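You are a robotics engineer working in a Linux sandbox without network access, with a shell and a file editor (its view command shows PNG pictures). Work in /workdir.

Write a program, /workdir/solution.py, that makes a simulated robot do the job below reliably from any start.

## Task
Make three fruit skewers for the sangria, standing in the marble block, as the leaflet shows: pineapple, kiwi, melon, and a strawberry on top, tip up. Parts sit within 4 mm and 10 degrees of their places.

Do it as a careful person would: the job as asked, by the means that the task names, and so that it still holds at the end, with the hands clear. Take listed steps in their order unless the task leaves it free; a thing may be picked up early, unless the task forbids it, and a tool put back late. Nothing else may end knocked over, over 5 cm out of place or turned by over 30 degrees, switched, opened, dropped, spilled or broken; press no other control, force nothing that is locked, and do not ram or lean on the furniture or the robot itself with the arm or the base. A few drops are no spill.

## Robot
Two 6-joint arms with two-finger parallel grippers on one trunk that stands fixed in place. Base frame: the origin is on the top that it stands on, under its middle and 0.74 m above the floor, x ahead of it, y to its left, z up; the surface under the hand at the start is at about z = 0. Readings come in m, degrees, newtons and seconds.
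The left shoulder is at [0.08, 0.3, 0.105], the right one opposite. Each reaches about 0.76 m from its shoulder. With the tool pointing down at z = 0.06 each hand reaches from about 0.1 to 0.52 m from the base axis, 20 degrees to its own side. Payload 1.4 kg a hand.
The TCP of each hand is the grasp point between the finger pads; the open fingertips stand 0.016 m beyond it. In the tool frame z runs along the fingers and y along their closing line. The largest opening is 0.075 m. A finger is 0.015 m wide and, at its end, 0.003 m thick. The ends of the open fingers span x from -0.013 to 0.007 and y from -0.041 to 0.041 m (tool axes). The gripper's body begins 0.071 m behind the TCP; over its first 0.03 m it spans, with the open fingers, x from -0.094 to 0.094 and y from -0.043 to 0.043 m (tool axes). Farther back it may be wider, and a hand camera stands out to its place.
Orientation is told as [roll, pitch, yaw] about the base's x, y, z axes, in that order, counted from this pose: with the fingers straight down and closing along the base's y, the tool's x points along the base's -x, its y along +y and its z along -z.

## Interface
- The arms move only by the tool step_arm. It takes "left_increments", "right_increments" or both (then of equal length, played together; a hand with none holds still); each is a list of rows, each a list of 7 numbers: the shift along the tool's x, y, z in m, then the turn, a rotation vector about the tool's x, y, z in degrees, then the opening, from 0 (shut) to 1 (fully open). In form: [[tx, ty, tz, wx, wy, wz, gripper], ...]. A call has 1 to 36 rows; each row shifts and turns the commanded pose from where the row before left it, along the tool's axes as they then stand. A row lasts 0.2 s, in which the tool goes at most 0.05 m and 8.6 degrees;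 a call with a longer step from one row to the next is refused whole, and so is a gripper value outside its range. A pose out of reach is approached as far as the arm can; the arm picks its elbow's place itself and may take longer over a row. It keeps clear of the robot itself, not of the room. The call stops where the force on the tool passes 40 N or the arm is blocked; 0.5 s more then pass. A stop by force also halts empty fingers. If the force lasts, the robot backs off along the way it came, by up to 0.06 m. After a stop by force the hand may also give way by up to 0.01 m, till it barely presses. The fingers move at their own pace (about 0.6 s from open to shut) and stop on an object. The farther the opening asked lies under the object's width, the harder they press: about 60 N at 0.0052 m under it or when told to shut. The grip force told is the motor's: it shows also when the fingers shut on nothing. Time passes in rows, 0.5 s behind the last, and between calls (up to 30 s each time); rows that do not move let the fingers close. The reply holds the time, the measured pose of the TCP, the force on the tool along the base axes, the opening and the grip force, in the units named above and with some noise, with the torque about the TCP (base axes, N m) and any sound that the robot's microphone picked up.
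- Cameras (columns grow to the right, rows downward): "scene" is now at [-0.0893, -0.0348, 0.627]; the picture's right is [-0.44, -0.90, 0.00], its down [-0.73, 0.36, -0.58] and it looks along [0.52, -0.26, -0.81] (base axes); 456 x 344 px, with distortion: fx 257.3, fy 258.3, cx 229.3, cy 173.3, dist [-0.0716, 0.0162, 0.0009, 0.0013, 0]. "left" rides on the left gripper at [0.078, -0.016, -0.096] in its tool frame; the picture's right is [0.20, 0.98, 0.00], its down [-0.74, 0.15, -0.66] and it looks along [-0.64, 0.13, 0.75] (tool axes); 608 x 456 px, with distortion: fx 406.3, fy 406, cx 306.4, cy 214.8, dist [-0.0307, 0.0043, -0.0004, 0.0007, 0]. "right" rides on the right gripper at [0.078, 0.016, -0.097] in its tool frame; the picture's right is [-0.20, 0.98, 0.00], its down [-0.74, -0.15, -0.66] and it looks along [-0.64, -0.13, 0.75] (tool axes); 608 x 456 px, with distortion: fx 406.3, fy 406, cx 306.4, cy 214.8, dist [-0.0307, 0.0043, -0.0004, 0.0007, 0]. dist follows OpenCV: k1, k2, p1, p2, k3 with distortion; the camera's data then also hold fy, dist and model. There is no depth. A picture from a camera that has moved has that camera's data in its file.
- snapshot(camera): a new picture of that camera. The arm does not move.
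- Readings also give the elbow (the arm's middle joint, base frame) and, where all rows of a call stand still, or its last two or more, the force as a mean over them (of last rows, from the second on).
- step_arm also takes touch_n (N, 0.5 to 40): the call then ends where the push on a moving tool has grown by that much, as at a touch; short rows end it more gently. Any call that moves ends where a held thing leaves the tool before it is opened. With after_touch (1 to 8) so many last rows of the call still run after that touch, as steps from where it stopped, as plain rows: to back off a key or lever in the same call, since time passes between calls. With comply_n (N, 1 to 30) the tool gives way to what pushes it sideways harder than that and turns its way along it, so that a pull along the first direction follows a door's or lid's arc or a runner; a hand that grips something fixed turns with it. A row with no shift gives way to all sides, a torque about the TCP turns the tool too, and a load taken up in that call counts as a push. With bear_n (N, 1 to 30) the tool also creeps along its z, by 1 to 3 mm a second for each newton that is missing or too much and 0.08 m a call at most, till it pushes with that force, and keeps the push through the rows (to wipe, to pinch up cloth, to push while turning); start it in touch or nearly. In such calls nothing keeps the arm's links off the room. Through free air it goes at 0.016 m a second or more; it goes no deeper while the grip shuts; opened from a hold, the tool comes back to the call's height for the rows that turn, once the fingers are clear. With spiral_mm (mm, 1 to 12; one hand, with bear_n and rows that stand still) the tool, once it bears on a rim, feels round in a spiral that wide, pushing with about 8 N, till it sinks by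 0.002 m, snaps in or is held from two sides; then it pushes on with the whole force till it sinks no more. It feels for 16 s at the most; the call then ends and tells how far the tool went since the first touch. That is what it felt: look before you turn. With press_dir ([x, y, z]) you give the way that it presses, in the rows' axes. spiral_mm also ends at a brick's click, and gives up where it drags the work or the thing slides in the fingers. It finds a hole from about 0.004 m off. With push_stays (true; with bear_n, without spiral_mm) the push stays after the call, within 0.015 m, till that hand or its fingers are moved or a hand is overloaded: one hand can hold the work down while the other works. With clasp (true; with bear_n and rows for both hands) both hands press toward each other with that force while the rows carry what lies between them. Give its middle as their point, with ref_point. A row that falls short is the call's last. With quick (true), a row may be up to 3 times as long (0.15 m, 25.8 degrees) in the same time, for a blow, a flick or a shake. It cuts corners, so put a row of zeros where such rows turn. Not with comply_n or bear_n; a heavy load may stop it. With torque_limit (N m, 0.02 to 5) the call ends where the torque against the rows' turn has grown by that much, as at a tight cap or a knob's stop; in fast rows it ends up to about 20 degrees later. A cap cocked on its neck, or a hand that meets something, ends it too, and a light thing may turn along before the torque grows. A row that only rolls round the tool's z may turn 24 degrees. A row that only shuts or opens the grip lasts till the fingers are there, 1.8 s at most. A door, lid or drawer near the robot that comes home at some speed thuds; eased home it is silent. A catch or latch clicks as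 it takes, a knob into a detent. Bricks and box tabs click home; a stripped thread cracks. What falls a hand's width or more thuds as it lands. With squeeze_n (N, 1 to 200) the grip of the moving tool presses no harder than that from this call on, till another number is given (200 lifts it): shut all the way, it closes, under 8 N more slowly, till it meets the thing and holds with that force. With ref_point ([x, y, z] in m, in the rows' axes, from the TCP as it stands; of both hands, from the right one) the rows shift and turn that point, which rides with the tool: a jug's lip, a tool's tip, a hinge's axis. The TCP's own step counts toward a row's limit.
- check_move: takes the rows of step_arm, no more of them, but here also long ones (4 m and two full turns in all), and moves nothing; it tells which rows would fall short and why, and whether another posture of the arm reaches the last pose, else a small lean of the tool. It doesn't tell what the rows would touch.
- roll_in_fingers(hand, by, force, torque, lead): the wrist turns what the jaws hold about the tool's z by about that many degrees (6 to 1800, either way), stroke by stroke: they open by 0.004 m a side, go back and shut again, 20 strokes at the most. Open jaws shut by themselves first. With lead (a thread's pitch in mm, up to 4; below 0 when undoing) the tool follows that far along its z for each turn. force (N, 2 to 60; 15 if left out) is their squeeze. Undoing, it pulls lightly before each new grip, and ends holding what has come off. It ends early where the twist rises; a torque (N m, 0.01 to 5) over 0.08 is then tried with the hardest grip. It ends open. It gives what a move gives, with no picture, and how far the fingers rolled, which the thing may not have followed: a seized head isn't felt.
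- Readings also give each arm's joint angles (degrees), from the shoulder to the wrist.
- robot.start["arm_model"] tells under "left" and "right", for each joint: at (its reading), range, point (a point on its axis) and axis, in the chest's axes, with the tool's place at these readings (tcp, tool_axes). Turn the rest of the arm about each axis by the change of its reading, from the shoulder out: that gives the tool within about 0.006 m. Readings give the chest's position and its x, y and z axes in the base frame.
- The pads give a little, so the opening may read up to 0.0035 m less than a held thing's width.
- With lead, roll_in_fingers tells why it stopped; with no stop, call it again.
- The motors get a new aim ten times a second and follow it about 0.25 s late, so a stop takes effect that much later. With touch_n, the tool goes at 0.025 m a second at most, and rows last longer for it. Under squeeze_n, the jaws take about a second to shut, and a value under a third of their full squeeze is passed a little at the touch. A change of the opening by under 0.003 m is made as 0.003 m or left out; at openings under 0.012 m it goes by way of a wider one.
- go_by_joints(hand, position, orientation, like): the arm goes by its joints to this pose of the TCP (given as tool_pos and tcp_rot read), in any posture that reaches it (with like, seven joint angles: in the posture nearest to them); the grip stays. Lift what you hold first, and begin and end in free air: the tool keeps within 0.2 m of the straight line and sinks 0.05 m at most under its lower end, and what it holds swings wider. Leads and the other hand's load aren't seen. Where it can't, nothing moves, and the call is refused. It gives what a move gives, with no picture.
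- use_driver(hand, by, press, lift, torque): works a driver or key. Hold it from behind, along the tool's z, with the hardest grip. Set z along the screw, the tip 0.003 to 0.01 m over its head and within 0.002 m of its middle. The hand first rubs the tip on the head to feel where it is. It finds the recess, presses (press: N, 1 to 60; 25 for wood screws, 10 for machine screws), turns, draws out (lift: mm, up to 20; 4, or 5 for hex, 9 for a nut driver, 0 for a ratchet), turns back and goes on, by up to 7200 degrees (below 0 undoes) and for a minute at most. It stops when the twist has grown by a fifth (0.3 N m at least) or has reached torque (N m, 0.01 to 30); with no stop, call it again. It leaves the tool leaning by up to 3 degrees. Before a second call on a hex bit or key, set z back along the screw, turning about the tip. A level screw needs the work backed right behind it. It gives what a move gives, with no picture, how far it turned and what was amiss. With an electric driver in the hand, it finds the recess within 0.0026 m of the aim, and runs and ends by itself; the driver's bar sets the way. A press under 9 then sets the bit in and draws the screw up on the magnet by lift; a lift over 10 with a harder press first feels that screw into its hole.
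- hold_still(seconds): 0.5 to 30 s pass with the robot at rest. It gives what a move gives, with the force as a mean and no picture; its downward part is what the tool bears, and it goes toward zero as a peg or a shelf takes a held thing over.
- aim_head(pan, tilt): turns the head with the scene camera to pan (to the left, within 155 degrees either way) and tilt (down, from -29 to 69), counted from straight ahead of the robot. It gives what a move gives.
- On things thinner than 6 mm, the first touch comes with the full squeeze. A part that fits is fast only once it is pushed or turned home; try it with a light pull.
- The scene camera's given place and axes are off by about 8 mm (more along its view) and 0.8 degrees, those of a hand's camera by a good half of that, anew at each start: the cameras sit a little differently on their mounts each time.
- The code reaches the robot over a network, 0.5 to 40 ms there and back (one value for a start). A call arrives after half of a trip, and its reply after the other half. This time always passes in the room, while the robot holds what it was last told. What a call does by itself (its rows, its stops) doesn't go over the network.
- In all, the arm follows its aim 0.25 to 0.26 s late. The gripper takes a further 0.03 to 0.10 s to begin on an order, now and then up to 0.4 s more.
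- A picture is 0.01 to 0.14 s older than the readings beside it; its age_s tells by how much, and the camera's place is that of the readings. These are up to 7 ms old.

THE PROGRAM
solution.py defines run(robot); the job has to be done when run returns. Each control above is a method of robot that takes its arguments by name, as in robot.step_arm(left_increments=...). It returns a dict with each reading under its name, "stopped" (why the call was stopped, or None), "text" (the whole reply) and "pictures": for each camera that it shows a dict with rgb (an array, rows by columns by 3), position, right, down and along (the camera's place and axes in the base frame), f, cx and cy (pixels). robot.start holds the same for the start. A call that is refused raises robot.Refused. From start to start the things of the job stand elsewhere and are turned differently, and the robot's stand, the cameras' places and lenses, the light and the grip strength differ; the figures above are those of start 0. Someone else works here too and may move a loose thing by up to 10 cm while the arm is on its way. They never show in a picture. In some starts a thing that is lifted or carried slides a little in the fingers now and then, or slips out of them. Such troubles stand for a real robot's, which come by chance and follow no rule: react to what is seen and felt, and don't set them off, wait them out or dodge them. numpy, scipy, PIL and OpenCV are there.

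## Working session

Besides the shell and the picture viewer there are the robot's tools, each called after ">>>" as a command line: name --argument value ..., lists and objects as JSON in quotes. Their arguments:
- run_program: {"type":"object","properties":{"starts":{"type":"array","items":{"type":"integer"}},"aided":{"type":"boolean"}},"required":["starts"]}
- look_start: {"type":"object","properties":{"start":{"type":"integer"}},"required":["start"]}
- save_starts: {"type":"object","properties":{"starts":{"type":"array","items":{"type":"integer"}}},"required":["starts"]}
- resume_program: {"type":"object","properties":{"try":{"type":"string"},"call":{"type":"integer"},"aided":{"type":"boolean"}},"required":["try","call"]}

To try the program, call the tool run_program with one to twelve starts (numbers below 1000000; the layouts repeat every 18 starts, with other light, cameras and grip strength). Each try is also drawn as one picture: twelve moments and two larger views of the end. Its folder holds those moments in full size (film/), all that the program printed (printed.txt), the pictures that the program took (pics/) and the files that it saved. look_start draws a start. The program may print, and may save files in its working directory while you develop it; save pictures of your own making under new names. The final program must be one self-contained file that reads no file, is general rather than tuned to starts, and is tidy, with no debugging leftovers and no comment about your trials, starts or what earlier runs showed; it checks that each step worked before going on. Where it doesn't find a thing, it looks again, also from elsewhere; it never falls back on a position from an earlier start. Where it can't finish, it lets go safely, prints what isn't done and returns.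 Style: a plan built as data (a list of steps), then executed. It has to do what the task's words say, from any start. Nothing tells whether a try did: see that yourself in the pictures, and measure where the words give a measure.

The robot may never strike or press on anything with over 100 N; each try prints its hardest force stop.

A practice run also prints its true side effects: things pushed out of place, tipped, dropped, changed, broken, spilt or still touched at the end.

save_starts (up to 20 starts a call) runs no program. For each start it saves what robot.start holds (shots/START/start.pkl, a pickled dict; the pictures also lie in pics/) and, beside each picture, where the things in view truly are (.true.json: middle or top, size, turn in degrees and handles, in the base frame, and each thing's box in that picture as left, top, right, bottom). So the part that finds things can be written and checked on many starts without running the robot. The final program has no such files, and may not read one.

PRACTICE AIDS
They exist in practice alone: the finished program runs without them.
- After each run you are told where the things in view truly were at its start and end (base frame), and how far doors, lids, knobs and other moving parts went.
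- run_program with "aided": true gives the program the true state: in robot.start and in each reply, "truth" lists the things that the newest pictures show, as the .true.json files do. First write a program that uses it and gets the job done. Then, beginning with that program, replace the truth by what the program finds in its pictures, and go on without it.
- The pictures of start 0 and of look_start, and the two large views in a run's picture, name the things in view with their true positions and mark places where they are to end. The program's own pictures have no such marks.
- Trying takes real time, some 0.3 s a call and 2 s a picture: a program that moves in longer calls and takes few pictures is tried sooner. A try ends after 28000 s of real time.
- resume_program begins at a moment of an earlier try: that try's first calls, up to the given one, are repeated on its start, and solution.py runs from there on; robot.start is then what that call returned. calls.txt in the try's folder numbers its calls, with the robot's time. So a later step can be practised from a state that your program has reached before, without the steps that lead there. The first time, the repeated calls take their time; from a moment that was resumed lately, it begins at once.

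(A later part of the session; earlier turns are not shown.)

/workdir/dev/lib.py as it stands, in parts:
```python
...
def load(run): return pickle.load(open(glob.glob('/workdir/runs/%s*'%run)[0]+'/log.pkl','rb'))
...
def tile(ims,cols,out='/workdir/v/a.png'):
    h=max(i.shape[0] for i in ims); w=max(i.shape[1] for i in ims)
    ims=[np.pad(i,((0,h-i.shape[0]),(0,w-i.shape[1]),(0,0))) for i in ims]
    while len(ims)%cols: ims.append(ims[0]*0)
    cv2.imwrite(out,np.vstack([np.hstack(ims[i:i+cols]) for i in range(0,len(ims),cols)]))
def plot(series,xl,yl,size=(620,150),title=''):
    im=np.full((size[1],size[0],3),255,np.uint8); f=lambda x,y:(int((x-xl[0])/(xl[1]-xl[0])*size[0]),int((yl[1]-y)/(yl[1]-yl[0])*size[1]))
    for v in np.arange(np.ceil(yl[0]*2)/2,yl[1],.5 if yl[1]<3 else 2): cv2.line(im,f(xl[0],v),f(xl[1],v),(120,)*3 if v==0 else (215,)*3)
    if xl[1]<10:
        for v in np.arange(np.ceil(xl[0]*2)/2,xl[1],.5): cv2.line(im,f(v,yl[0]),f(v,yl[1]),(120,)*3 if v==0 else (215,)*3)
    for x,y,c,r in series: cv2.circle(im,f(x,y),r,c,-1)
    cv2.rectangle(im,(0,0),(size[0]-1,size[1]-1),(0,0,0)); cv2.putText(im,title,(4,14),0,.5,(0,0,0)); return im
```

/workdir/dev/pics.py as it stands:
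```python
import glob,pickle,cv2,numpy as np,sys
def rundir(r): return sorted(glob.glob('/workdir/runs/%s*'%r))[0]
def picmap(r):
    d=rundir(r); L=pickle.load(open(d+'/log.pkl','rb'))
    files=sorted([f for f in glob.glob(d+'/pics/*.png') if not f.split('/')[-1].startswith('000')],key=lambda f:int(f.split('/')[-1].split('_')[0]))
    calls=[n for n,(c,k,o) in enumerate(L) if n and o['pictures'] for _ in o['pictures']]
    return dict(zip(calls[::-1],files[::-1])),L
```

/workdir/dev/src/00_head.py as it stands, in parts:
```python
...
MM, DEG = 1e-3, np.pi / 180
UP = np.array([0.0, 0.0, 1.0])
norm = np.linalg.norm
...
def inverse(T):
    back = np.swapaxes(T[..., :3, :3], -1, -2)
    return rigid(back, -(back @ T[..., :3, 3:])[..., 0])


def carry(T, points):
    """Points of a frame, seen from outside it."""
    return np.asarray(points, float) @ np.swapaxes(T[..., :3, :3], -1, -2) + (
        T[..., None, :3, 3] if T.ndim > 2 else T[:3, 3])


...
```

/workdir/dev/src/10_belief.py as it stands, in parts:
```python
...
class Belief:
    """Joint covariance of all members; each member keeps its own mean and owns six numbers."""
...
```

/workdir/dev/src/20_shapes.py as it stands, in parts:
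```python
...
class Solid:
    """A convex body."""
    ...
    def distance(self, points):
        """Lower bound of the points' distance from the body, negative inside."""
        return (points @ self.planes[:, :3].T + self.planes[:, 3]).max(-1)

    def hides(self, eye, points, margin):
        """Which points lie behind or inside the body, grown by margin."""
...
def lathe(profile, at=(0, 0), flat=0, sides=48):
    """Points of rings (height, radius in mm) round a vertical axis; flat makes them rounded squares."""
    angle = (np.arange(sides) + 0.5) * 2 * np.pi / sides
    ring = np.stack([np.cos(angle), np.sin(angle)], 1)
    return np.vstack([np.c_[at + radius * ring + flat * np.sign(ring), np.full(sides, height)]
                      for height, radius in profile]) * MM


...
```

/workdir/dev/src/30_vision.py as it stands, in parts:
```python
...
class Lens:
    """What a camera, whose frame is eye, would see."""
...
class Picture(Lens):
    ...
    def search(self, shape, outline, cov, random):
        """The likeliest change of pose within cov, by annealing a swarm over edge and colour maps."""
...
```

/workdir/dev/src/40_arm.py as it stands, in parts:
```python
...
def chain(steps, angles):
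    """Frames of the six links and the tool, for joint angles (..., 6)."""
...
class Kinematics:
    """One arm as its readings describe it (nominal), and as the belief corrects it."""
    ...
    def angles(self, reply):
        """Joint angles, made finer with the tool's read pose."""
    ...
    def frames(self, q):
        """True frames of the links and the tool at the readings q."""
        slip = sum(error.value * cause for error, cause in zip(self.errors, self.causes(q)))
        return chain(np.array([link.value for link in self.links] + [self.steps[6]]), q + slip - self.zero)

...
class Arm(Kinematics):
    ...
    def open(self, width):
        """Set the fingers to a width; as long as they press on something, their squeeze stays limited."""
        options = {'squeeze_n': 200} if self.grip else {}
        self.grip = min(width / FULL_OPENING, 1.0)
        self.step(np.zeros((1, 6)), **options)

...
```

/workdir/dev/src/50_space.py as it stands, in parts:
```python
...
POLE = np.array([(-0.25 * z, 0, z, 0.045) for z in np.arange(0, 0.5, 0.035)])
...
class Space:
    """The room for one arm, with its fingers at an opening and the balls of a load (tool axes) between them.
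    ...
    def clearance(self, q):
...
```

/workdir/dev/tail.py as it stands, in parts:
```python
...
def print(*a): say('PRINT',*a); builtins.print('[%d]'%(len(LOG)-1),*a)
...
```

```bash
cd /workdir; cat > dev/s1.py <<'EOF'
exec(open('/workdir/dev/lib.py').read())
import re,collections
D=pickle.load(open('/workdir/runs/018_start42/self.pkl','rb')); L=load('018'); K=Kinematics(Belief(),dict(L[0][2]),'right')
B=[];OK=[];C=collections.Counter()
for path,rows,t in D:
    m=re.search(r"\(row (\d+): ([^;]*); short by ([\d.]+) m and ([\d.]+) deg",t)
    if not m: C[t[:50]]+=1; OK.append(path[-1]); continue
    k=int(m[1]); C[m[2]]+=1; r=rows[k-1]
    fr=min(1,float(m[3])/norm(r[:3])) if norm(r[:3])/MM>norm(r[3:])/DEG else min(1,float(m[4])*DEG/norm(r[3:]))
    if 'body' in m[2]: B.append(path[k]+(path[k-1]-path[k])*fr)
B=np.array(B); OK=np.array(OK)
if __name__=='__main__':
    print(C)
    sp=Space(K,POLE,1.0,0.05) if setattr(K,'calibrated',True) is None else 0
    c=sp.clearance(B)/MM; o=sp.clearance(OK)/MM
    print('boundary: things,camera'); 
    ims=[plot([(a,b,(0,0,255),2) for a,b in zip(c[:,0],c[:,2])]+[(a,b,(0,160,0),2) for a,b in zip(o[:,0],o[:,2])],(-30,120),(-30,60),(700,420),'x base clearance -30..120, y camera -30..60')]
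    m=c[:,0]>25
    ims.append(plot([(a,b,(0,0,255),2) for a,b in zip(B[m,5]/DEG,c[m,2])],(-120,120),(-30,60),(700,420),'q6 vs camera'))
    tile(ims,2)
EOF
python3 dev/s1.py
```

```text
Counter({'every row is in reach': 497, "the arm would meet the robot's body": 203})
boundary: things,camera
```

View /workdir/v/a.png

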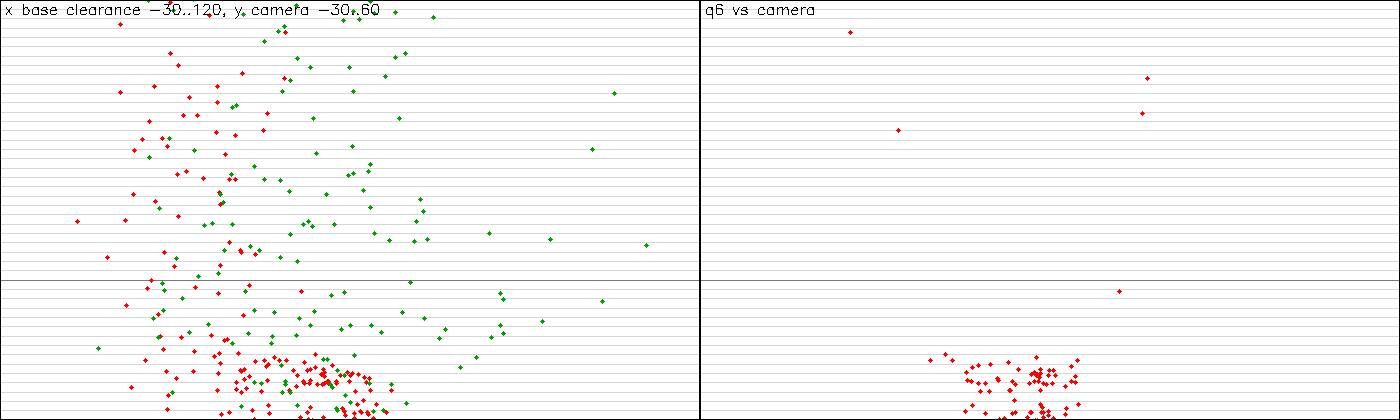

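```bash
cd /workdir; cat > dev/s2.py <<'EOF'
__name__='x'; exec(open('/workdir/dev/s1.py').read())
from scipy.optimize import least_squares
K.calibrated=True; sp=Space(K,POLE,1.0,0.05)
def groups(Q,p):
    f=chain(K.steps,Q-K.zero); tool=f[:,6]; j2=f[:,1,:3,3]; j3=f[:,2,:3,3]; ax=f[:,1,:3,2]
    col=np.broadcast_to([[*K.shoulder[:2],z] for z in (0.02,0.06)],(len(Q),2,3))
    sh=np.stack([j2+ax*p[0],j2-ax*p[0]],1)
    up=np.stack([j2+(j3-j2)*s for s in np.linspace(0,1,8)[1:]],1)
    out=[]
    for P in (col,sh,up):
        loc=carry(inverse(tool),P); out.append([np.min([s.distance(loc) for s in S],0).min(1) for S in (sp.solids[:6],sp.solids[6:9],sp.solids[9:])])
    return np.array(out).transpose(2,0,1)
for p0 in (0,0.015,0.025):
    G=groups(B,[p0]); O=groups(OK,[p0])
    f=lambda x,G:(G-x[:3,None]-np.r_[0,x[3:]]).reshape(len(G),-1).min(1)
    r=least_squares(lambda x:np.r_[f(x,G),np.minimum(f(x,O),0)],[.05,.055,.04,0,0],loss='soft_l1',f_scale=.003)
    e=f(r.x,G)/MM; print(p0,r.x/MM,'pct',np.percentile(e,[0,5,25,50,75,95,100]),np.bincount((G-r.x[:3,None]-np.r_[0,r.x[3:]]).reshape(len(G),-1).argmin(1),minlength=9))
    w=np.argsort(-e)[:5]; print(np.degrees(B[w]).round())
print(f(r.x,groups(np.radians([[-1.4,-40.1,127.5,84.2,94.8,34.6],[-5.8,-47.2,131.6,82.2,97.6,30.8],[23,-56.6,119.7,81.7,105.4,25.7]]),[p0]))/MM)
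EOF
python3 dev/s2.py
```

```text
0 [ 55.43  36.41  34.52 -11.46  -9.08] pct [-18.6   -9.38  -4.02   0.67   4.73  10.81  13.92] [17  0  2 55  3 10 12 10 94]
[[-31.  -6. 136.  71. 118.  52.]
 [-24. -44. 135.  78.  92.  25.]
 [-22. -39. 133.  80.  90.  22.]
 [ 38. -36. 133.  61. 100.  -4.]
 [ -6. -27. 133.  62. 115.   1.]]
0.015 [ 52.13  32.6   34.54 -11.44  -9.1 ] pct [-15.3   -8.36  -3.6    0.67   4.77   9.58  17.24] [12  0  1 61  1 12 14  9 93]
[[-31.  -6. 136.  71. 118.  52.]
 [-18. -40. 147.  70.  65.  82.]
 [ 38. -36. 133.  61. 100.  -4.]
 [ -6. -27. 133.  62. 115.   1.]
 [ 26. -42. 139.  79.  99. -90.]]
0.025 [    58.38 -10837.64     39.88    -14.43    -13.92] pct [-21.55 -10.18  -3.46   0.47   4.68  12.8   28.4 ] [ 48   1   5   0   0   0  34  14 101]
[[ 39. -23. 139.  45.  90.  -5.]
 [ 46. -39. 141.  43.  67. -12.]
 [-24. -44. 135.  78.  92.  25.]
 [ 36. -46. 151.  38.  69.   9.]
 [-31.  -6. 136.  71. 118.  52.]]
[15.52 20.9  30.7 ]
```

```bash
cd /workdir; cat > dev/s3.py <<'EOF'
__name__='x'; exec(open('/workdir/dev/s1.py').read())
from scipy.optimize import least_squares
K.calibrated=True
def pts(op):
    sp=Space(K,POLE,1.0,op); out=[]
    for s in sp.solids:
        p=s.points; out.append(np.unique(((p[:,None]+p[None])/2).reshape(-1,3).round(4),axis=0))
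    return out
def prep(Q,op):
    f=chain(K.steps,Q-K.zero); P=pts(op); g=np.concatenate([[k]*len(p) for k,p in zip([0,1,2,2,2,2,3,3,4,5],P)]); W=carry(f[:,6],np.vstack(P))
    return W,carry(inverse(f[:,0]),W),carry(inverse(f[:,1]),W),g
print(K.steps[1].round(3),K.steps[2].round(3))
E=K.steps[2,:3,3]; e=E/norm(E); n=np.cross(UP,e)
def rbox(p,h): d=abs(p)-h; return norm(d.clip(0),axis=-1)+d.max(-1).clip(max=0)
def dist(D,x):
    W,A,U,g=D; u=np.stack([U@e,U@n,U[...,2]],-1)
    col=norm(np.stack([norm(W[...,:2]-K.shoulder[:2],axis=-1),(W[...,2]-0.06).clip(0)],-1),axis=-1)-x[0]
    sh=rbox(np.stack([norm(u[...,:2],axis=-1),u[...,2]],-1),np.array([x[1],x[2]]))-0.01
    up=rbox(u-[norm(E)/2,x[5],0],np.array([norm(E)/2,x[3],x[4]]))-0.01
    d=np.stack([col,sh,up],1)-np.array([x[6],x[7],0,x[8],x[9],x[10]])[g]
    return np.stack([d[...,g==k].min(-1) for k in range(6)],-1).reshape(len(W),-1)
DB,DO=prep(B,.05),prep(OK,.05)
x0=np.array([.045,.04,.035,.025,.025,0,0,0,0,0,0])
r=least_squares(lambda x:np.r_[dist(DB,x).min(1),np.minimum(dist(DO,x).min(1),0),(x-x0)*.1],x0,loss='soft_l1',f_scale=.002)
d=dist(DB,r.x); er=d.min(1)/MM; print(r.x/MM,'pct',np.percentile(er,[0,5,25,50,75,95,100])); print(np.bincount(d.argmin(1),minlength=18).reshape(3,6))
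w=np.argsort(-er)[:6]; print(np.c_[np.degrees(B[w]).round(),d.argmin(1)[w]])
F=np.radians([[-1.4,-40.1,127.5,84.2,94.8,34.6],[-5.8,-47.2,131.6,82.2,97.6,30.8],[23,-56.6,119.7,81.7,105.4,25.7]]); d=dist(prep(F,.075),r.x); print(d.min(1)/MM,d.argmin(1))
EOF
python3 dev/s3.py
```

```text
[[ 0.27 -0.44  0.85  0.01]
 [-0.44  0.73  0.52 -0.02]
 [-0.85 -0.52  0.    0.04]
 [ 0.    0.    0.    1.  ]] [[ 1.   -0.   -0.   -0.22]
 [-0.    1.   -0.   -0.14]
 [-0.   -0.    1.    0.  ]
 [ 0.    0.    0.    1.  ]]
[48.16 54.26 -9.22 83.1  -9.55 58.1   0.03 -0.18  0.16  0.01 -0.06] pct [-0.65 -0.54 -0.36 -0.05  0.57  2.02  5.18]
[[ 0  0  1  0  0  0]
 [ 2  9 24  1  0  9]
 [16  3 15 70 40 13]]
[[ 39. -23. 139.  45.  90.  -5.  16.]
 [-13. -34. 139.  53.  89. -20.  17.]
 [ 19. -55. 133.  62.  91.  -5.  17.]
 [-10. -49. 144.  72.  86.  73.   8.]
 [-51. -42. 150.  62.  85. 111.  15.]
 [-51. -42. 155.  58.  68.  76.  15.]]
[0.51 0.25 1.35] [16 15 12]
```

```bash
cd /workdir; python3 - <<'EOF'
s=open('dev/s3.py').read()
s=s.replace("x0,loss=","x0,bounds=([.02]*3+[.01,.01]+[-.02]*6,[.07]*5+[.02]*6),loss=")
open('dev/s3.py','w').write(s)
EOF
python3 dev/s3.py | tail -11
```

```text
[ 48.16  36.67  20.07  26.56  16.25  -0.92 -10.2  -12.95 -18.26 -10.23  -8.86] pct [-8.01 -6.31 -2.25 -0.07  2.85  8.83 30.25]
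[[ 0  0  1  0  0  0]
 [ 2  3 89  1  4 13]
 [ 0  0  0  0  3 87]]
[[-31.  -6. 136.  71. 118.  52.   8.]
 [-54. -31. 142.  65. 101.  29.  10.]
 [-50.  -2. 131.  74. 108.  24.  17.]
 [-12. -44. 139.  66.  97. -26.  11.]
 [-37. -28. 139.  62.  99. -25.  11.]
 [ -7. -22. 134.  57.  84. -11.  17.]]
[ 0.58  0.44 43.73] [ 8  8 17]
```

```bash
cd /workdir; cat > dev/s4.py <<'EOF'
__name__='x'; exec(open('/workdir/dev/s1.py').read())
K.calibrated=True
def terms(Q,op):
    sp=Space(K,POLE,1.0,op); f=chain(K.steps,Q-K.zero); W=carry(f[:,6],sp.corners); c=sp.clearance(Q)
    sh=norm(W-f[:,1:2,:3,3],axis=2).min(1); col=norm(np.dstack([norm(W[...,:2]-K.shoulder[:2],axis=2),(W[...,2]-.07).clip(0)]),axis=2).min(1)
    return np.c_[sh,c[:,2]+.08,col,c[:,0]]/MM
T=terms(B,.05); O=terms(OK,.05)
print(terms(np.radians([[-1.4,-40.1,127.5,84.2,94.8,34.6],[-5.8,-47.2,131.6,82.2,97.6,30.8],[23,-56.6,119.7,81.7,105.4,25.7]]),.075))
for r1,r2,r3 in ((56,66,50),(58,66,55),(60,66,50),(60,68,58),(62,68,50),(65,70,50)):
    e=np.min(T[:,:3]-(r1,r2,r3),1); e2=np.minimum(e,T[:,3]-7); print(r1,r2,r3,np.percentile(e,[0,25,50,75,90,95,100]),np.percentile(e2,[50,90,95,100]),(e2>0).sum())
w=np.argsort(-np.min(T[:,:3]-(60,68,50),1))[:8]; print(np.c_[np.degrees(B[w]).round(),T[w].round()])
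EOF
python3 dev/s4.py
```

```text
[[ 51.29 113.39  83.31  23.06]
 [ 52.28  93.92  78.82  28.17]
 [110.82 102.29 140.42 140.  ]]
56 66 50 [-30.85 -15.8   -9.61  -6.12  -3.28  -1.86  19.1 ] [-9.73 -3.52 -1.96 11.51] 6
58 66 55 [-32.85 -16.31 -10.06  -7.5   -5.16  -3.3   17.1 ] [-10.18  -5.16  -3.68   9.6 ] 4
60 66 50 [-34.85 -16.58 -12.02  -8.57  -6.15  -4.99  15.1 ] [-12.05  -6.17  -5.15   7.6 ] 4
60 68 58 [-34.85 -18.31 -12.06  -9.57  -7.16  -5.3   15.1 ] [-12.18  -7.16  -5.3    7.6 ] 4
62 68 50 [-36.85 -18.58 -14.02 -10.57  -8.15  -6.99  13.1 ] [-14.02  -8.17  -7.15   5.6 ] 2
65 70 50 [-39.85 -20.93 -16.7  -13.54 -10.87  -9.57  10.1 ] [-16.7  -10.94  -9.59   3.  ] 2
[[ -31.   -6.  136.   71.  118.   52.   75.  103.   94.   10.]
 [ -50.   -2.  131.   74.  108.   24.   68.   78.  105.   35.]
 [ -51.  -42.  155.   58.   68.   76.   60.  175.   74.   10.]
 [  10.  -36.  136.   85.   99. -111.   60.  213.  100.   45.]
 [  39.  -60.  138.   81.   79.   71.   57.  182.   88.   32.]
 [  29.   -4.  139.   77.   95.  107.   57.  205.   74.    9.]
 [ -43.  -46.  135.   73.   73.  -36.   56.   64.   89.   38.]
 [  23.  -37.  138.   81.   92.   94.   56.  192.   81.   27.]]
```

```bash
cd /workdir; cat > dev/s5.py <<'EOF'
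exec(open('/workdir/dev/lib.py').read()); exec(open('/workdir/dev/pics.py').read())
class E_: pass
ims=[]
for run,ns in (('017_start39',(45,47,51)),('017_start38',None)):
  M,L=picmap(run); S=pickle.load(open(rundir(run)+'/states.pkl','rb'))
  if ns is None:
      K=Kinematics(Belief(),dict(L[0][2]),'right'); qq={n:K.angles([x[2] for x in L[:n] if 'right_joint angles' in x[2]][-1]) for n in S}
      ns=sorted(S,key=lambda n:-(qq[n][2]+qq[n][3]))[:9:3]
  for n in ns:
    cam=list(L[n][2]['pictures'])[0]; K=Kinematics(Belief(),dict(L[0][2]),cam); K.q=K.angles([x[2] for x in L[:n] if cam+'_joint angles' in x[2]][-1])
    im=cv2.imread(M[n]); d=dict(L[n][2]['pictures'][cam],rgb=im); lens=Lens(d,K.eye)
    for r,h,col in ((30,28,(0,255,0)),):
        end=lathe([(-h,r),(h,r)],sides=12); sol=Solid(np.vstack([end,end+K.steps[2,:3,3]])); W=K.frames(K.q)[1]
        u,v=np.meshgrid(np.arange(0,608,8),np.arange(0,456,8)); rays=np.c_[(u.ravel()-d['cx'])/406,(v.ravel()-d['cy'])/406,np.ones(u.size)]*.5
        rel=inverse(W)@K.eye.pose; hid=sol.hides(rel[:3,3],carry(rel,rays),0)
        for a,b in zip(u.ravel()[hid],v.ravel()[hid]): cv2.circle(im,(int(a),int(b)),1,col,-1)
    ims.append(cv2.resize(im[::-1,::-1],None,fx=.7,fy=.7,interpolation=cv2.INTER_AREA))
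tile(ims,3)
EOF
python3 dev/s5.py
```

```text
(no output)
```

View /workdir/v/a.png

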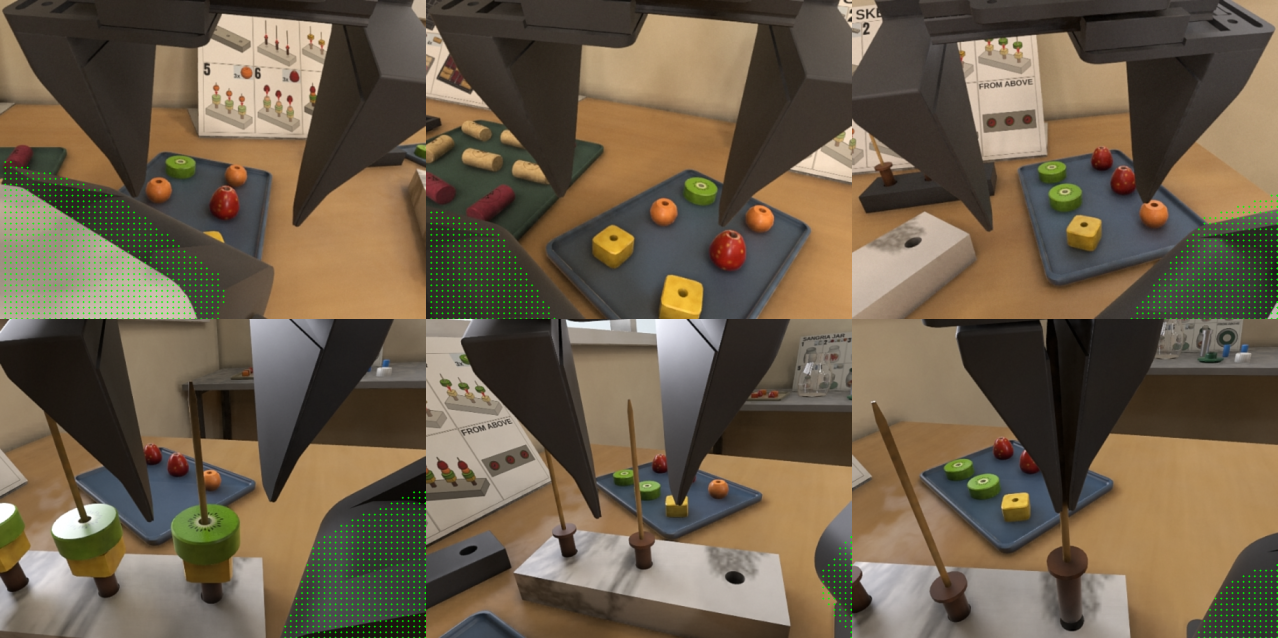

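```bash
cd /workdir; sed -n 36,76p runs/017_start38/log.txt | cut -c1-135 | sed 's/move r 1 legs to//'; python3 dev/sheet.py 017_start38 5 0.75 o c130,120,480,456 44-60
```

```text
37   move r 2 legs to [ -4.  -7. 104.  70.  91.   1.] [ 309. -318.  155.] off [-0.5  0.3 -2.3] F [3.5, 0.6, 2.6]
38   look r sk 0.95/225 c27 sk? 0.95/224 c19 | bl 0.99/70 c3 | sk 0.86/177 c5 | ho 0.98/212 c14 | ki 1.00/75 p1.0 c0 | ki 1.00/68 p0.9 
39    [ -4. -11. 112.  63.  91.   1.] [ 303. -319.  136.] off [ 0.8 -1.  -0.3] F [3.2, -1.6, 2.2]
47 settle 8 calls, left [-0.9 -0.1  1.7]
48   look r sk 0.95/223 c8 | bl 0.99/70 c1 | sk 0.91/202 c4 | ho 0.97/206 c8 | ki 1.00/67 p0.9 c0 | ki 1.00/69 p0.9 c0 | H[-3.7  0.4  0
52 settle 4 calls, left [ 0.4 -0.1  0.8]
53   look r sk 0.95/224 c4 | bl 0.99/70 c0 | sk 0.92/202 c3 | ho 0.98/206 c5 | ki 0.99/67 p0.9 c0 | ki 0.99/68 p1.0 c0 | H[-4.4  0.3  0
54    [ -4. -13. 116.  59.  92.   1.] [ 304. -319.  133.] off [-1.3  0.6 -7.5] F [1.3, -1.1, 7.2]
55   look r sk 0.94/220 c3 | bl 1.00/73 c0 | sk 0.90/200 c0 | ho 0.97/206 c5 | ki 0.98/63 p0.9 c0 | ki 0.99/69 p0.9 c0 | H[-4.8  0.3  1
56    [ -4. -12. 111.  64.  92.   2.] [ 304. -319.  138.] off [-1.2  0.5  2.8] F [-2.5, 0.1, -2.5]
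57   look r sk 0.95/222 c3 | bl 1.00/71 c0 | sk 0.86/190 c0 | ho 0.97/206 c5 | ki 1.00/68 p0.9 c0 | ki 1.00/69 p0.9 c0 | H[-5.1  0.3  1
58    [ -4. -13. 113.  61.  92.   2.] [ 305. -320.  136.] off [-1.   0.1 -0. ] F [2.0, -1.7, 1.3]
66 settle 8 calls, left [-0.4 -0.1  2. ]
67   look r sk 0.94/221 c2 | bl 0.99/69 c0 | sk 0.92/206 c1 | ho 0.97/206 c3 | ki 1.00/68 p0.9 c0 | ki 1.00/69 p0.9 c0 | H[-5.4  0.2  1
68    [ -3. -13. 116.  59.  92.   2.] [ 303. -319.  133.] off [ 0.5 -0.2 -7.3] F [2.2, -0.9, 6.6]
69   look r sk 0.89/195 c13 | bl 1.00/74 c1 | sk 0.92/206 c0 | ho 0.96/204 c3 | ki 0.98/63 p0.9 c0 | ki 0.99/68 p0.9 c0 | H[-5.6  0.2  
70    [ -4. -13. 113.  62.  92.   3.] [ 304. -318.  137.] off [ 0.1 -0.4  2.2] F [-2.3, 1.3, -2.7]
71   look r sk 0.88/196 c8 | bl 1.00/72 c1 | sk 0.92/201 c0 | ho 0.96/205 c4 | ki 1.00/66 p0.9 c0 | ki 1.00/68 p1.0 c0 | H[-5.7  0.2  1
72    [ -4. -15. 115.  61.  92.   2.] [ 299. -318.  136.] off [-1.6 -0.2  0.7] F [3.8, 0.4, 2.7]
73 settle 1 calls, left [0.2 0.1 0.1]
74   look r sk 0.89/210 c16 | bl 0.99/66 c0 | sk 0.92/197 c0 | ho 0.96/203 c1 | ki 1.00/69 p0.9 c0 | ki 0.99/67 p0.9 c0 | H[-5.9  0.2  
75    [ -4. -15. 117.  59.  92.   2.] [ 300. -319.  132.] off [-2.6  1.1 -6.5] F [-1.5, 0.1, 5.8]
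76   look r sk 0.85/198 c99 sk? 0.93/223 c2 | bl 0.98/51 c5 | sk 0.94/206 c1 | ho 0.95/200 c2 | ki 1.00/64 p0.9 c0 | ki 0.99/68 p0.9 c0
77    [ -4. -15. 114.  62.  92.   1.] [ 295. -320.  139.] off [1.8 0.7 2.3] F [-3.1, 1.3, -3.3]
78   look r sk 0.94/223 c0 | bl 1.00/58 c8 | sk 0.92/193 c4 | ho 0.95/202 c3 | ki 1.00/75 p1.0 c0 | ki 0.99/66 p0.9 c0 | H[-6.2  0.1  1
79    [ -3. -17. 117.  57.  93.   2.] [ 305. -319.  135.] off [-0.  -0.7 -0.2] F [2.7, -1.4, 2.1]
79 settle 0 calls, left [ 0.2  0.2 -0.3]
80   look r sk 0.95/224 c0 | bl 0.98/61 c1 | sk 0.94/206 c0 | ho 0.93/200 c2 | ki 1.00/60 p0.9 c0 | ki 0.99/69 p0.9 c0 | H[-6.3  0.1  1
81    [ -3. -17. 120.  54.  93.   2.] [ 306. -319.  131.] off [-0.6  0.  -7.2] F [1.0, -0.5, 8.0]
82   look r sk 0.93/186 c30 sk? 0.94/197 c0 | bl 0.98/62 c1 | sk 0.91/201 c0 | ho 0.95/205 c3 | ki 1.00/54 p0.9 c0 | ki 1.00/71 p0.9 c0
83    [ -3. -17. 116.  58.  93.   2.] [ 305. -317.  139.] off [-0.1 -1.3  1.9] F [-3.3, 0.0, -2.9]
84   look r sk 0.94/197 c3 | bl 0.98/55 c1 | sk 0.94/202 c2 | ho 0.97/210 c2 | ki 1.00/58 p0.9 c1 | ki 0.99/69 p0.9 c0 | H[-6.6  0.1  1
85    [ -3. -21. 120.  56.  93.   2.] [ 294. -318.  134.] off [-0.   0.2  0.6] F [2.4, 1.1, 2.0]
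85 settle 0 calls, left [0.  0.2 0.5]
86   look r sk 0.92/193 c2 | bl 1.00/58 c0 | sk 0.91/192 c0 | ho 0.95/204 c1 | ki 1.00/64 p0.9 c0 | ki 0.97/66 p0.9 c0 | H[-6.6  0.1  1
87    [ -3. -21. 123.  54.  93.   2.] [ 296. -318.  131.] off [-1.8 -0.3 -7.4] F [0.9, 0.3, 6.2]
88   look r sk 0.93/188 c54 sk? 0.94/199 c0 | bl 1.00/52 c2 | sk 0.90/193 c1 | ho 0.96/205 c2 | ki 1.00/61 p0.9 c0 | ki 0.97/67 p0.9 c0
89    [ -3. -21. 119.  58.  93.   2.] [ 295. -318.  139.] off [-0.6  0.4  0.9] F [-2.0, 1.5, -2.6]
89 PRINT skewer 1: the skewer does not go on
90    [ -4. -21. 117.  57.  91.  -1.] [ 298. -318.  149.] off [ 0.9 -0.7  1.4] F [0.3, 0.8, -2.1]
91   look r sk 0.95/203 c0 | bl 1.00/46 c2 | sk 0.94/189 c0 | sk 0.90/137 c1 | ho 0.95/214 c1 | ki 1.00/71 p0.9 c0 | H[-6.6  0.1  1.4] 
```

View /workdir/v/a.png

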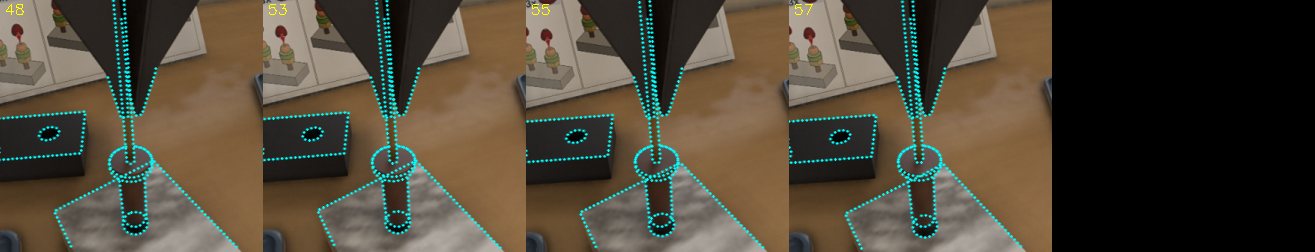

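```bash
cd /workdir; wc -l dev/src/*; cat dev/src/00_head.py dev/src/10_belief.py dev/src/20_shapes.py
```

```text
  116 dev/src/00_head.py
   76 dev/src/10_belief.py
  107 dev/src/20_shapes.py
  203 dev/src/30_vision.py
   52 dev/src/35_topview.py
  313 dev/src/40_arm.py
   87 dev/src/50_space.py
  282 dev/src/60_scene.py
  257 dev/src/70_job.py
 1493 total
"""Three fruit skewers, standing in the marble block.

The arms are soft and their readings are a few degrees off, so everything rests on the cameras:
  Belief   one Kalman filter over the arms' errors, the cameras' mounts and the poses of all things
  Picture  finds the outline of a known shape and hands what it measured to the belief
  Arm      kinematics, and moves that allow for the joints' friction
  Space    clearances and collision-free routes
  Job      the plan (a list of steps) and the skills that carry each step out and check it
Lengths are in metres and angles in radians, unless MM or DEG says otherwise.
"""
from collections import namedtuple
from functools import lru_cache
from itertools import cycle, product

import cv2
import numpy as np
from scipy.optimize import linear_sum_assignment
from scipy.spatial import ConvexHull
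from scipy.spatial.distance import cdist
from scipy.spatial.transform import Rotation

MM, DEG = 1e-3, np.pi / 180
UP = np.array([0.0, 0.0, 1.0])
norm = np.linalg.norm


class Trouble(Exception):
    """A step did not work; it may be tried again from the state that is left."""


class NoWay(Trouble):
    """An arm cannot get to a pose."""


class Blocked(Trouble):
    """A step cannot be begun."""


class Unseen(Trouble):
    """A thing is not where it was thought to be."""

    def __init__(self, thing):
        super().__init__(f'the {thing.shape.name} is not where it was thought to be')
        self.thing = thing


# ---------------------------------------------------------------- geometry

def rigid(matrix, shift):
    """Pose(s) from rotation matrices and positions."""
    shift = np.asarray(shift, float)
    out = np.zeros(np.broadcast_shapes(matrix.shape[:-2], shift.shape[:-1]) + (4, 4))
    out[..., :3, :3], out[..., :3, 3], out[..., 3, 3] = matrix, shift, 1
    return out


def pose(shift=(0, 0, 0), turn=(0.0, 0.0, 0.0)):
    """Pose(s) from positions and rotation vectors."""
    return rigid(Rotation.from_rotvec(turn).as_matrix(), shift)


def inverse(T):
    back = np.swapaxes(T[..., :3, :3], -1, -2)
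    return rigid(back, -(back @ T[..., :3, 3:])[..., 0])


def carry(T, points):
    """Points of a frame, seen from outside it."""
    return np.asarray(points, float) @ np.swapaxes(T[..., :3, :3], -1, -2) + (
        T[..., None, :3, 3] if T.ndim > 2 else T[:3, 3])


def rotation_vector(R):
    axis = (R - np.swapaxes(R, -1, -2))[..., (2, 0, 1), (1, 2, 0)] + 1e-14
    sine = norm(axis, axis=-1, keepdims=True)
    return axis / sine * np.arctan2(sine, np.trace(R, axis1=-2, axis2=-1)[..., None] - 1)


def change(A, B):
    """Shift and rotation vector that lead from A to B, in A's axes."""
    step = inverse(A) @ B
    return np.concatenate([step[..., :3, 3], rotation_vector(step[..., :3, :3])], -1)


def adjoint(T):
    """Turns a small (shift, turn) in T's axes into one in the outer axes."""
    R = T[:3, :3]
    return np.block([[R, np.cross(T[:3, 3], R.T).T], [np.zeros((3, 3)), R]])


def square_up(columns):
    left, _, right = np.linalg.svd(np.array(columns, float).T)
    return left @ right


def pointing(yaw, tilt):
    """Tool axes with the fingers leaning from straight down toward the heading yaw."""
    angles = np.stack(np.broadcast_arrays(yaw, -np.asarray(tilt)), -1)
    return Rotation.from_euler('ZY', angles).as_matrix() @ np.diag([-1.0, 1.0, -1.0])


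def heading(vector):
    return np.arctan2(vector[..., 1], vector[..., 0])


def wrap(angle, period=2 * np.pi):
    return (angle + period / 2) % period - period / 2


def lean(T):
    return np.arccos(np.clip(T[2, 2], -1, 1))


def spread(x, y, z, roll, pitch, yaw):
    """Covariance of a pose, from standard deviations in mm and degrees."""
    return np.diag([x * MM, y * MM, z * MM, roll * DEG, pitch * DEG, yaw * DEG]) ** 2


# ---------------------------------------------------------------- belief

class Belief:
    """Joint covariance of all members; each member keeps its own mean and owns six numbers."""

    def __init__(self):
        self.members, self.cov = [], np.zeros((0, 0))

    def admit(self, member):
        self.members.append(member)
        self.cov = np.pad(self.cov, (0, 6))
        return slice(len(self.cov) - 6, len(self.cov))

    def update(self, jacobian, information, error):
        """Take in that jacobian @ state was measured as error, with the given information matrix."""
        across = self.cov @ jacobian.T
        gain = across @ np.linalg.solve(np.eye(len(error)) + information @ jacobian @ across, information)
        self.cov -= gain @ across.T
        self.cov = (self.cov + self.cov.T) / 2
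        step = gain @ error
        for member in self.members:
            member.correct(step[member.slot])


class Unknown:
    """Six uncertain numbers; doubt is their covariance as long as nothing has been learnt about them."""

    def __init__(self, belief, value, doubt):
        self.belief, self.slot, self.value, self.doubt = belief, belief.admit(self), value, doubt
        self.forget(doubt)

    def forget(self, cov):
        """Keep the mean, but be no surer of it than cov."""
        self.belief.cov[self.slot] = self.belief.cov[:, self.slot] = 0
        self.loosen(cov)

    def loosen(self, cov):
        self.belief.cov[self.slot, self.slot] += cov

    def correct(self, step):
        self.value = self.value + step


class Frame(Unknown):
    """An uncertain pose (value) that rides on a parent, or stands in the room."""

    def __init__(self, belief, value, doubt, parent=None):
        super().__init__(belief, value, doubt)
        self.parent = parent

    def correct(self, step):
        if step.any():
            self.value = self.value @ pose(step[:3], step[3:])

    @property
    def pose(self):
        return self.parent.pose @ self.value if self.parent else self.value

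    def twists(self):
        """How the pose moves in the room for each number of the belief."""
        out = self.parent.twists() if self.parent else np.zeros((6, len(self.belief.cov)))
        out[:, self.slot] += adjoint(self.pose)
        return out

    def seen_from(self, other):
        """Jacobian of the pose relative to another frame, in this frame's axes."""
        return adjoint(inverse(self.pose)) @ (self.twists() - other.twists())

    def rides_on(self, other):
        return self.parent is other or isinstance(self.parent, Frame) and self.parent.rides_on(other)

    def put(self, value, doubt, parent=None):
        self.value, self.doubt, self.parent = value, doubt, parent
        self.forget(doubt)


# ---------------------------------------------------------------- shapes

class Solid:
    """A convex body."""

    def __init__(self, points):
        self.points = np.asarray(points, float)
        self.planes = np.unique(ConvexHull(self.points).equations.round(5), axis=0)
        self.centre = (self.points.min(0) + self.points.max(0)) / 2
        self.radius = norm(self.points - self.centre, axis=1).max()

    def distance(self, points):
        """Lower bound of the points' distance from the body, negative inside."""
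        return (points @ self.planes[:, :3].T + self.planes[:, 3]).max(-1)

    def hides(self, eye, points, margin):
        """Which points lie behind or inside the body, grown by margin."""
        near = self.planes[:, :3] @ eye + self.planes[:, 3] - margin
        slope = (points - eye) @ self.planes[:, :3].T
        crossing = -near / np.where(slope == 0, 1e-12, slope)
        enter = np.where(slope < 0, crossing, 0).max(1)
        return enter < np.where(slope >= 0, crossing, 1).min(1).clip(max=1)


def lathe(profile, at=(0, 0), flat=0, sides=48):
    """Points of rings (height, radius in mm) round a vertical axis; flat makes them rounded squares."""
    angle = (np.arange(sides) + 0.5) * 2 * np.pi / sides
    ring = np.stack([np.cos(angle), np.sin(angle)], 1)
    return np.vstack([np.c_[at + radius * ring + flat * np.sign(ring), np.full(sides, height)]
                      for height, radius in profile]) * MM


def box(xs, ys, zs):
    return np.array(list(product(xs, ys, zs)), float) * MM


# solids hide what lies behind them; drawn are convex point clouds whose outlines show in pictures;
# balls (x, y, z, radius) stand for the shape when routes are planned.
Shape = namedtuple('Shape', 'name solids drawn balls height width round')


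def fruit_shape(name, profile, flat=0):
    height, width = profile[-1][0], 2 * (flat + max(radius for _, radius in profile))
    bores = [lathe([(level, BORE / 2)]) for level in (0, height)]
    balls = [[*point, 9 * MM] for point in lathe([(height / 2, width / 2 - 7)], sides=8)]
    balls += [[0, 0, (height - 9) * MM, 10 * MM]]
    return Shape(name, [Solid(lathe(profile, flat=flat, sides=12))], [lathe(profile, flat=flat)] + bores,
                 np.array(balls), height * MM, width * MM, not flat)


def stand_shape(name, length, width, height, holes, bore):
    xs, ys = (-length / 2, length / 2), (-width / 2, width / 2)
    drawn = [box(np.linspace(*xs, 23), np.linspace(*ys, 8), [height])] + [lathe([(height, bore / 2)], at=(x, 0)) for x in holes]
    grid = box(np.linspace(10 - length / 2, length / 2 - 10, 11),
               np.linspace(10 - width / 2, width / 2 - 10, round(width / 19)), [height - 14])
    return Shape(name, [Solid(box(xs, ys, (0, height)))], drawn, np.c_[grid, np.full(len(grid), 16 * MM)],
                 height * MM, width * MM, False)


def skewer_shape():
    parts = [[(0, 5.2), (3, 6.8), (46, 6.8)], [(45.1, 10.9), (48.1, 10.9)], [(48, 1.93), (152, 1.93), (160, 0.8)]]
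    balls = [[0, 0, z, 2.5] for z in range(53, 159, 7)] + [[0, 0, 44, 11.5], [0, 0, 28, 8], [0, 0, 10, 8]]
    drawn = [lathe(part) for part in parts] + [lathe(parts[1][1:])]
    return Shape('skewer', [Solid(lathe(part, sides=12)) for part in parts], drawn,
                 np.array(balls) * MM, 160 * MM, 3.6 * MM, True)


@lru_cache(maxsize=256)
def hand_shape(opening):
    """Fingers (opening in mm) and palm, in the tool's axes; the fingertips are drawn."""
    levels = [(15.1, -6.2, 0, 2.9), (-10.4, -27.8, 0.6, 7.2), (-55, -68, 3.7, 26), (-71, -94, 4, 29)]
    tips, solids = [], [box((-94, 12), (-50, 50), (-71, -101)), box((-6, 10), (-66, 66), (-64, -71))]
    for side in (1, -1):
        cuts = [box((back, 6), side * (opening / 2 + np.array(faces)), [z]) for z, back, *faces in levels]
        solids += [np.vstack(cuts[:2]), np.vstack(cuts[1:])]
        tips.append(np.vstack([*cuts[:2], (cuts[1] + cuts[2]).mean(0) / 2]))
    return Shape('hand', [Solid(points) for points in solids], tips, None, 0.05, 0, False)


BORE = 7.2
HOLES, SLOTS = (-75, 0, 75), (-55, 0, 55)
BLOCK = stand_shape('block', 220.3, 76.2, 32, HOLES, 14.8)
HOLDER = stand_shape('holder', 169.3, 55.4, 26.1, SLOTS, 17.1)
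SKEWER = skewer_shape()
PINEAPPLE = fruit_shape('pineapple', [(0, 4.7), (0.8, 5.5), (18.1, 5.5), (18.9, 4.7)], flat=8.95)
KIWI = fruit_shape('kiwi', [(0, 19.1), (0.65, 19.7), (15.35, 19.7), (16, 19.1)])
MELON = fruit_shape('melon', [(0, 9.3), (5, 13.1), (11.4, 14.4), (17.8, 13.1), (22.8, 9.3)])
STRAWBERRY = fruit_shape('strawberry', [(0, 11), (4, 14.9), (10, 16.3), (16, 15.2), (22, 13.4), (28, 10.3), (32.2, 6.5)])
FRUITS = (PINEAPPLE, KIWI, MELON, STRAWBERRY)
PLATE_FLOOR, SLOT_FLOOR, HOLE_FLOOR, COLLAR = 5 * MM, 6 * MM, 10 * MM, 48 * MM


class Thing(Frame):
    """A frame with a shape; its origin is the middle of its underside."""

    def __init__(self, belief, shape, value, doubt, parent=None):
        super().__init__(belief, value, doubt, parent)
        self.shape = shape

    def point(self, height):
        return carry(self.pose, height * UP)

    @property
    def balls(self):
        return np.c_[carry(self.pose, self.shape.balls[:, :3]), self.shape.balls[:, 3]]
```

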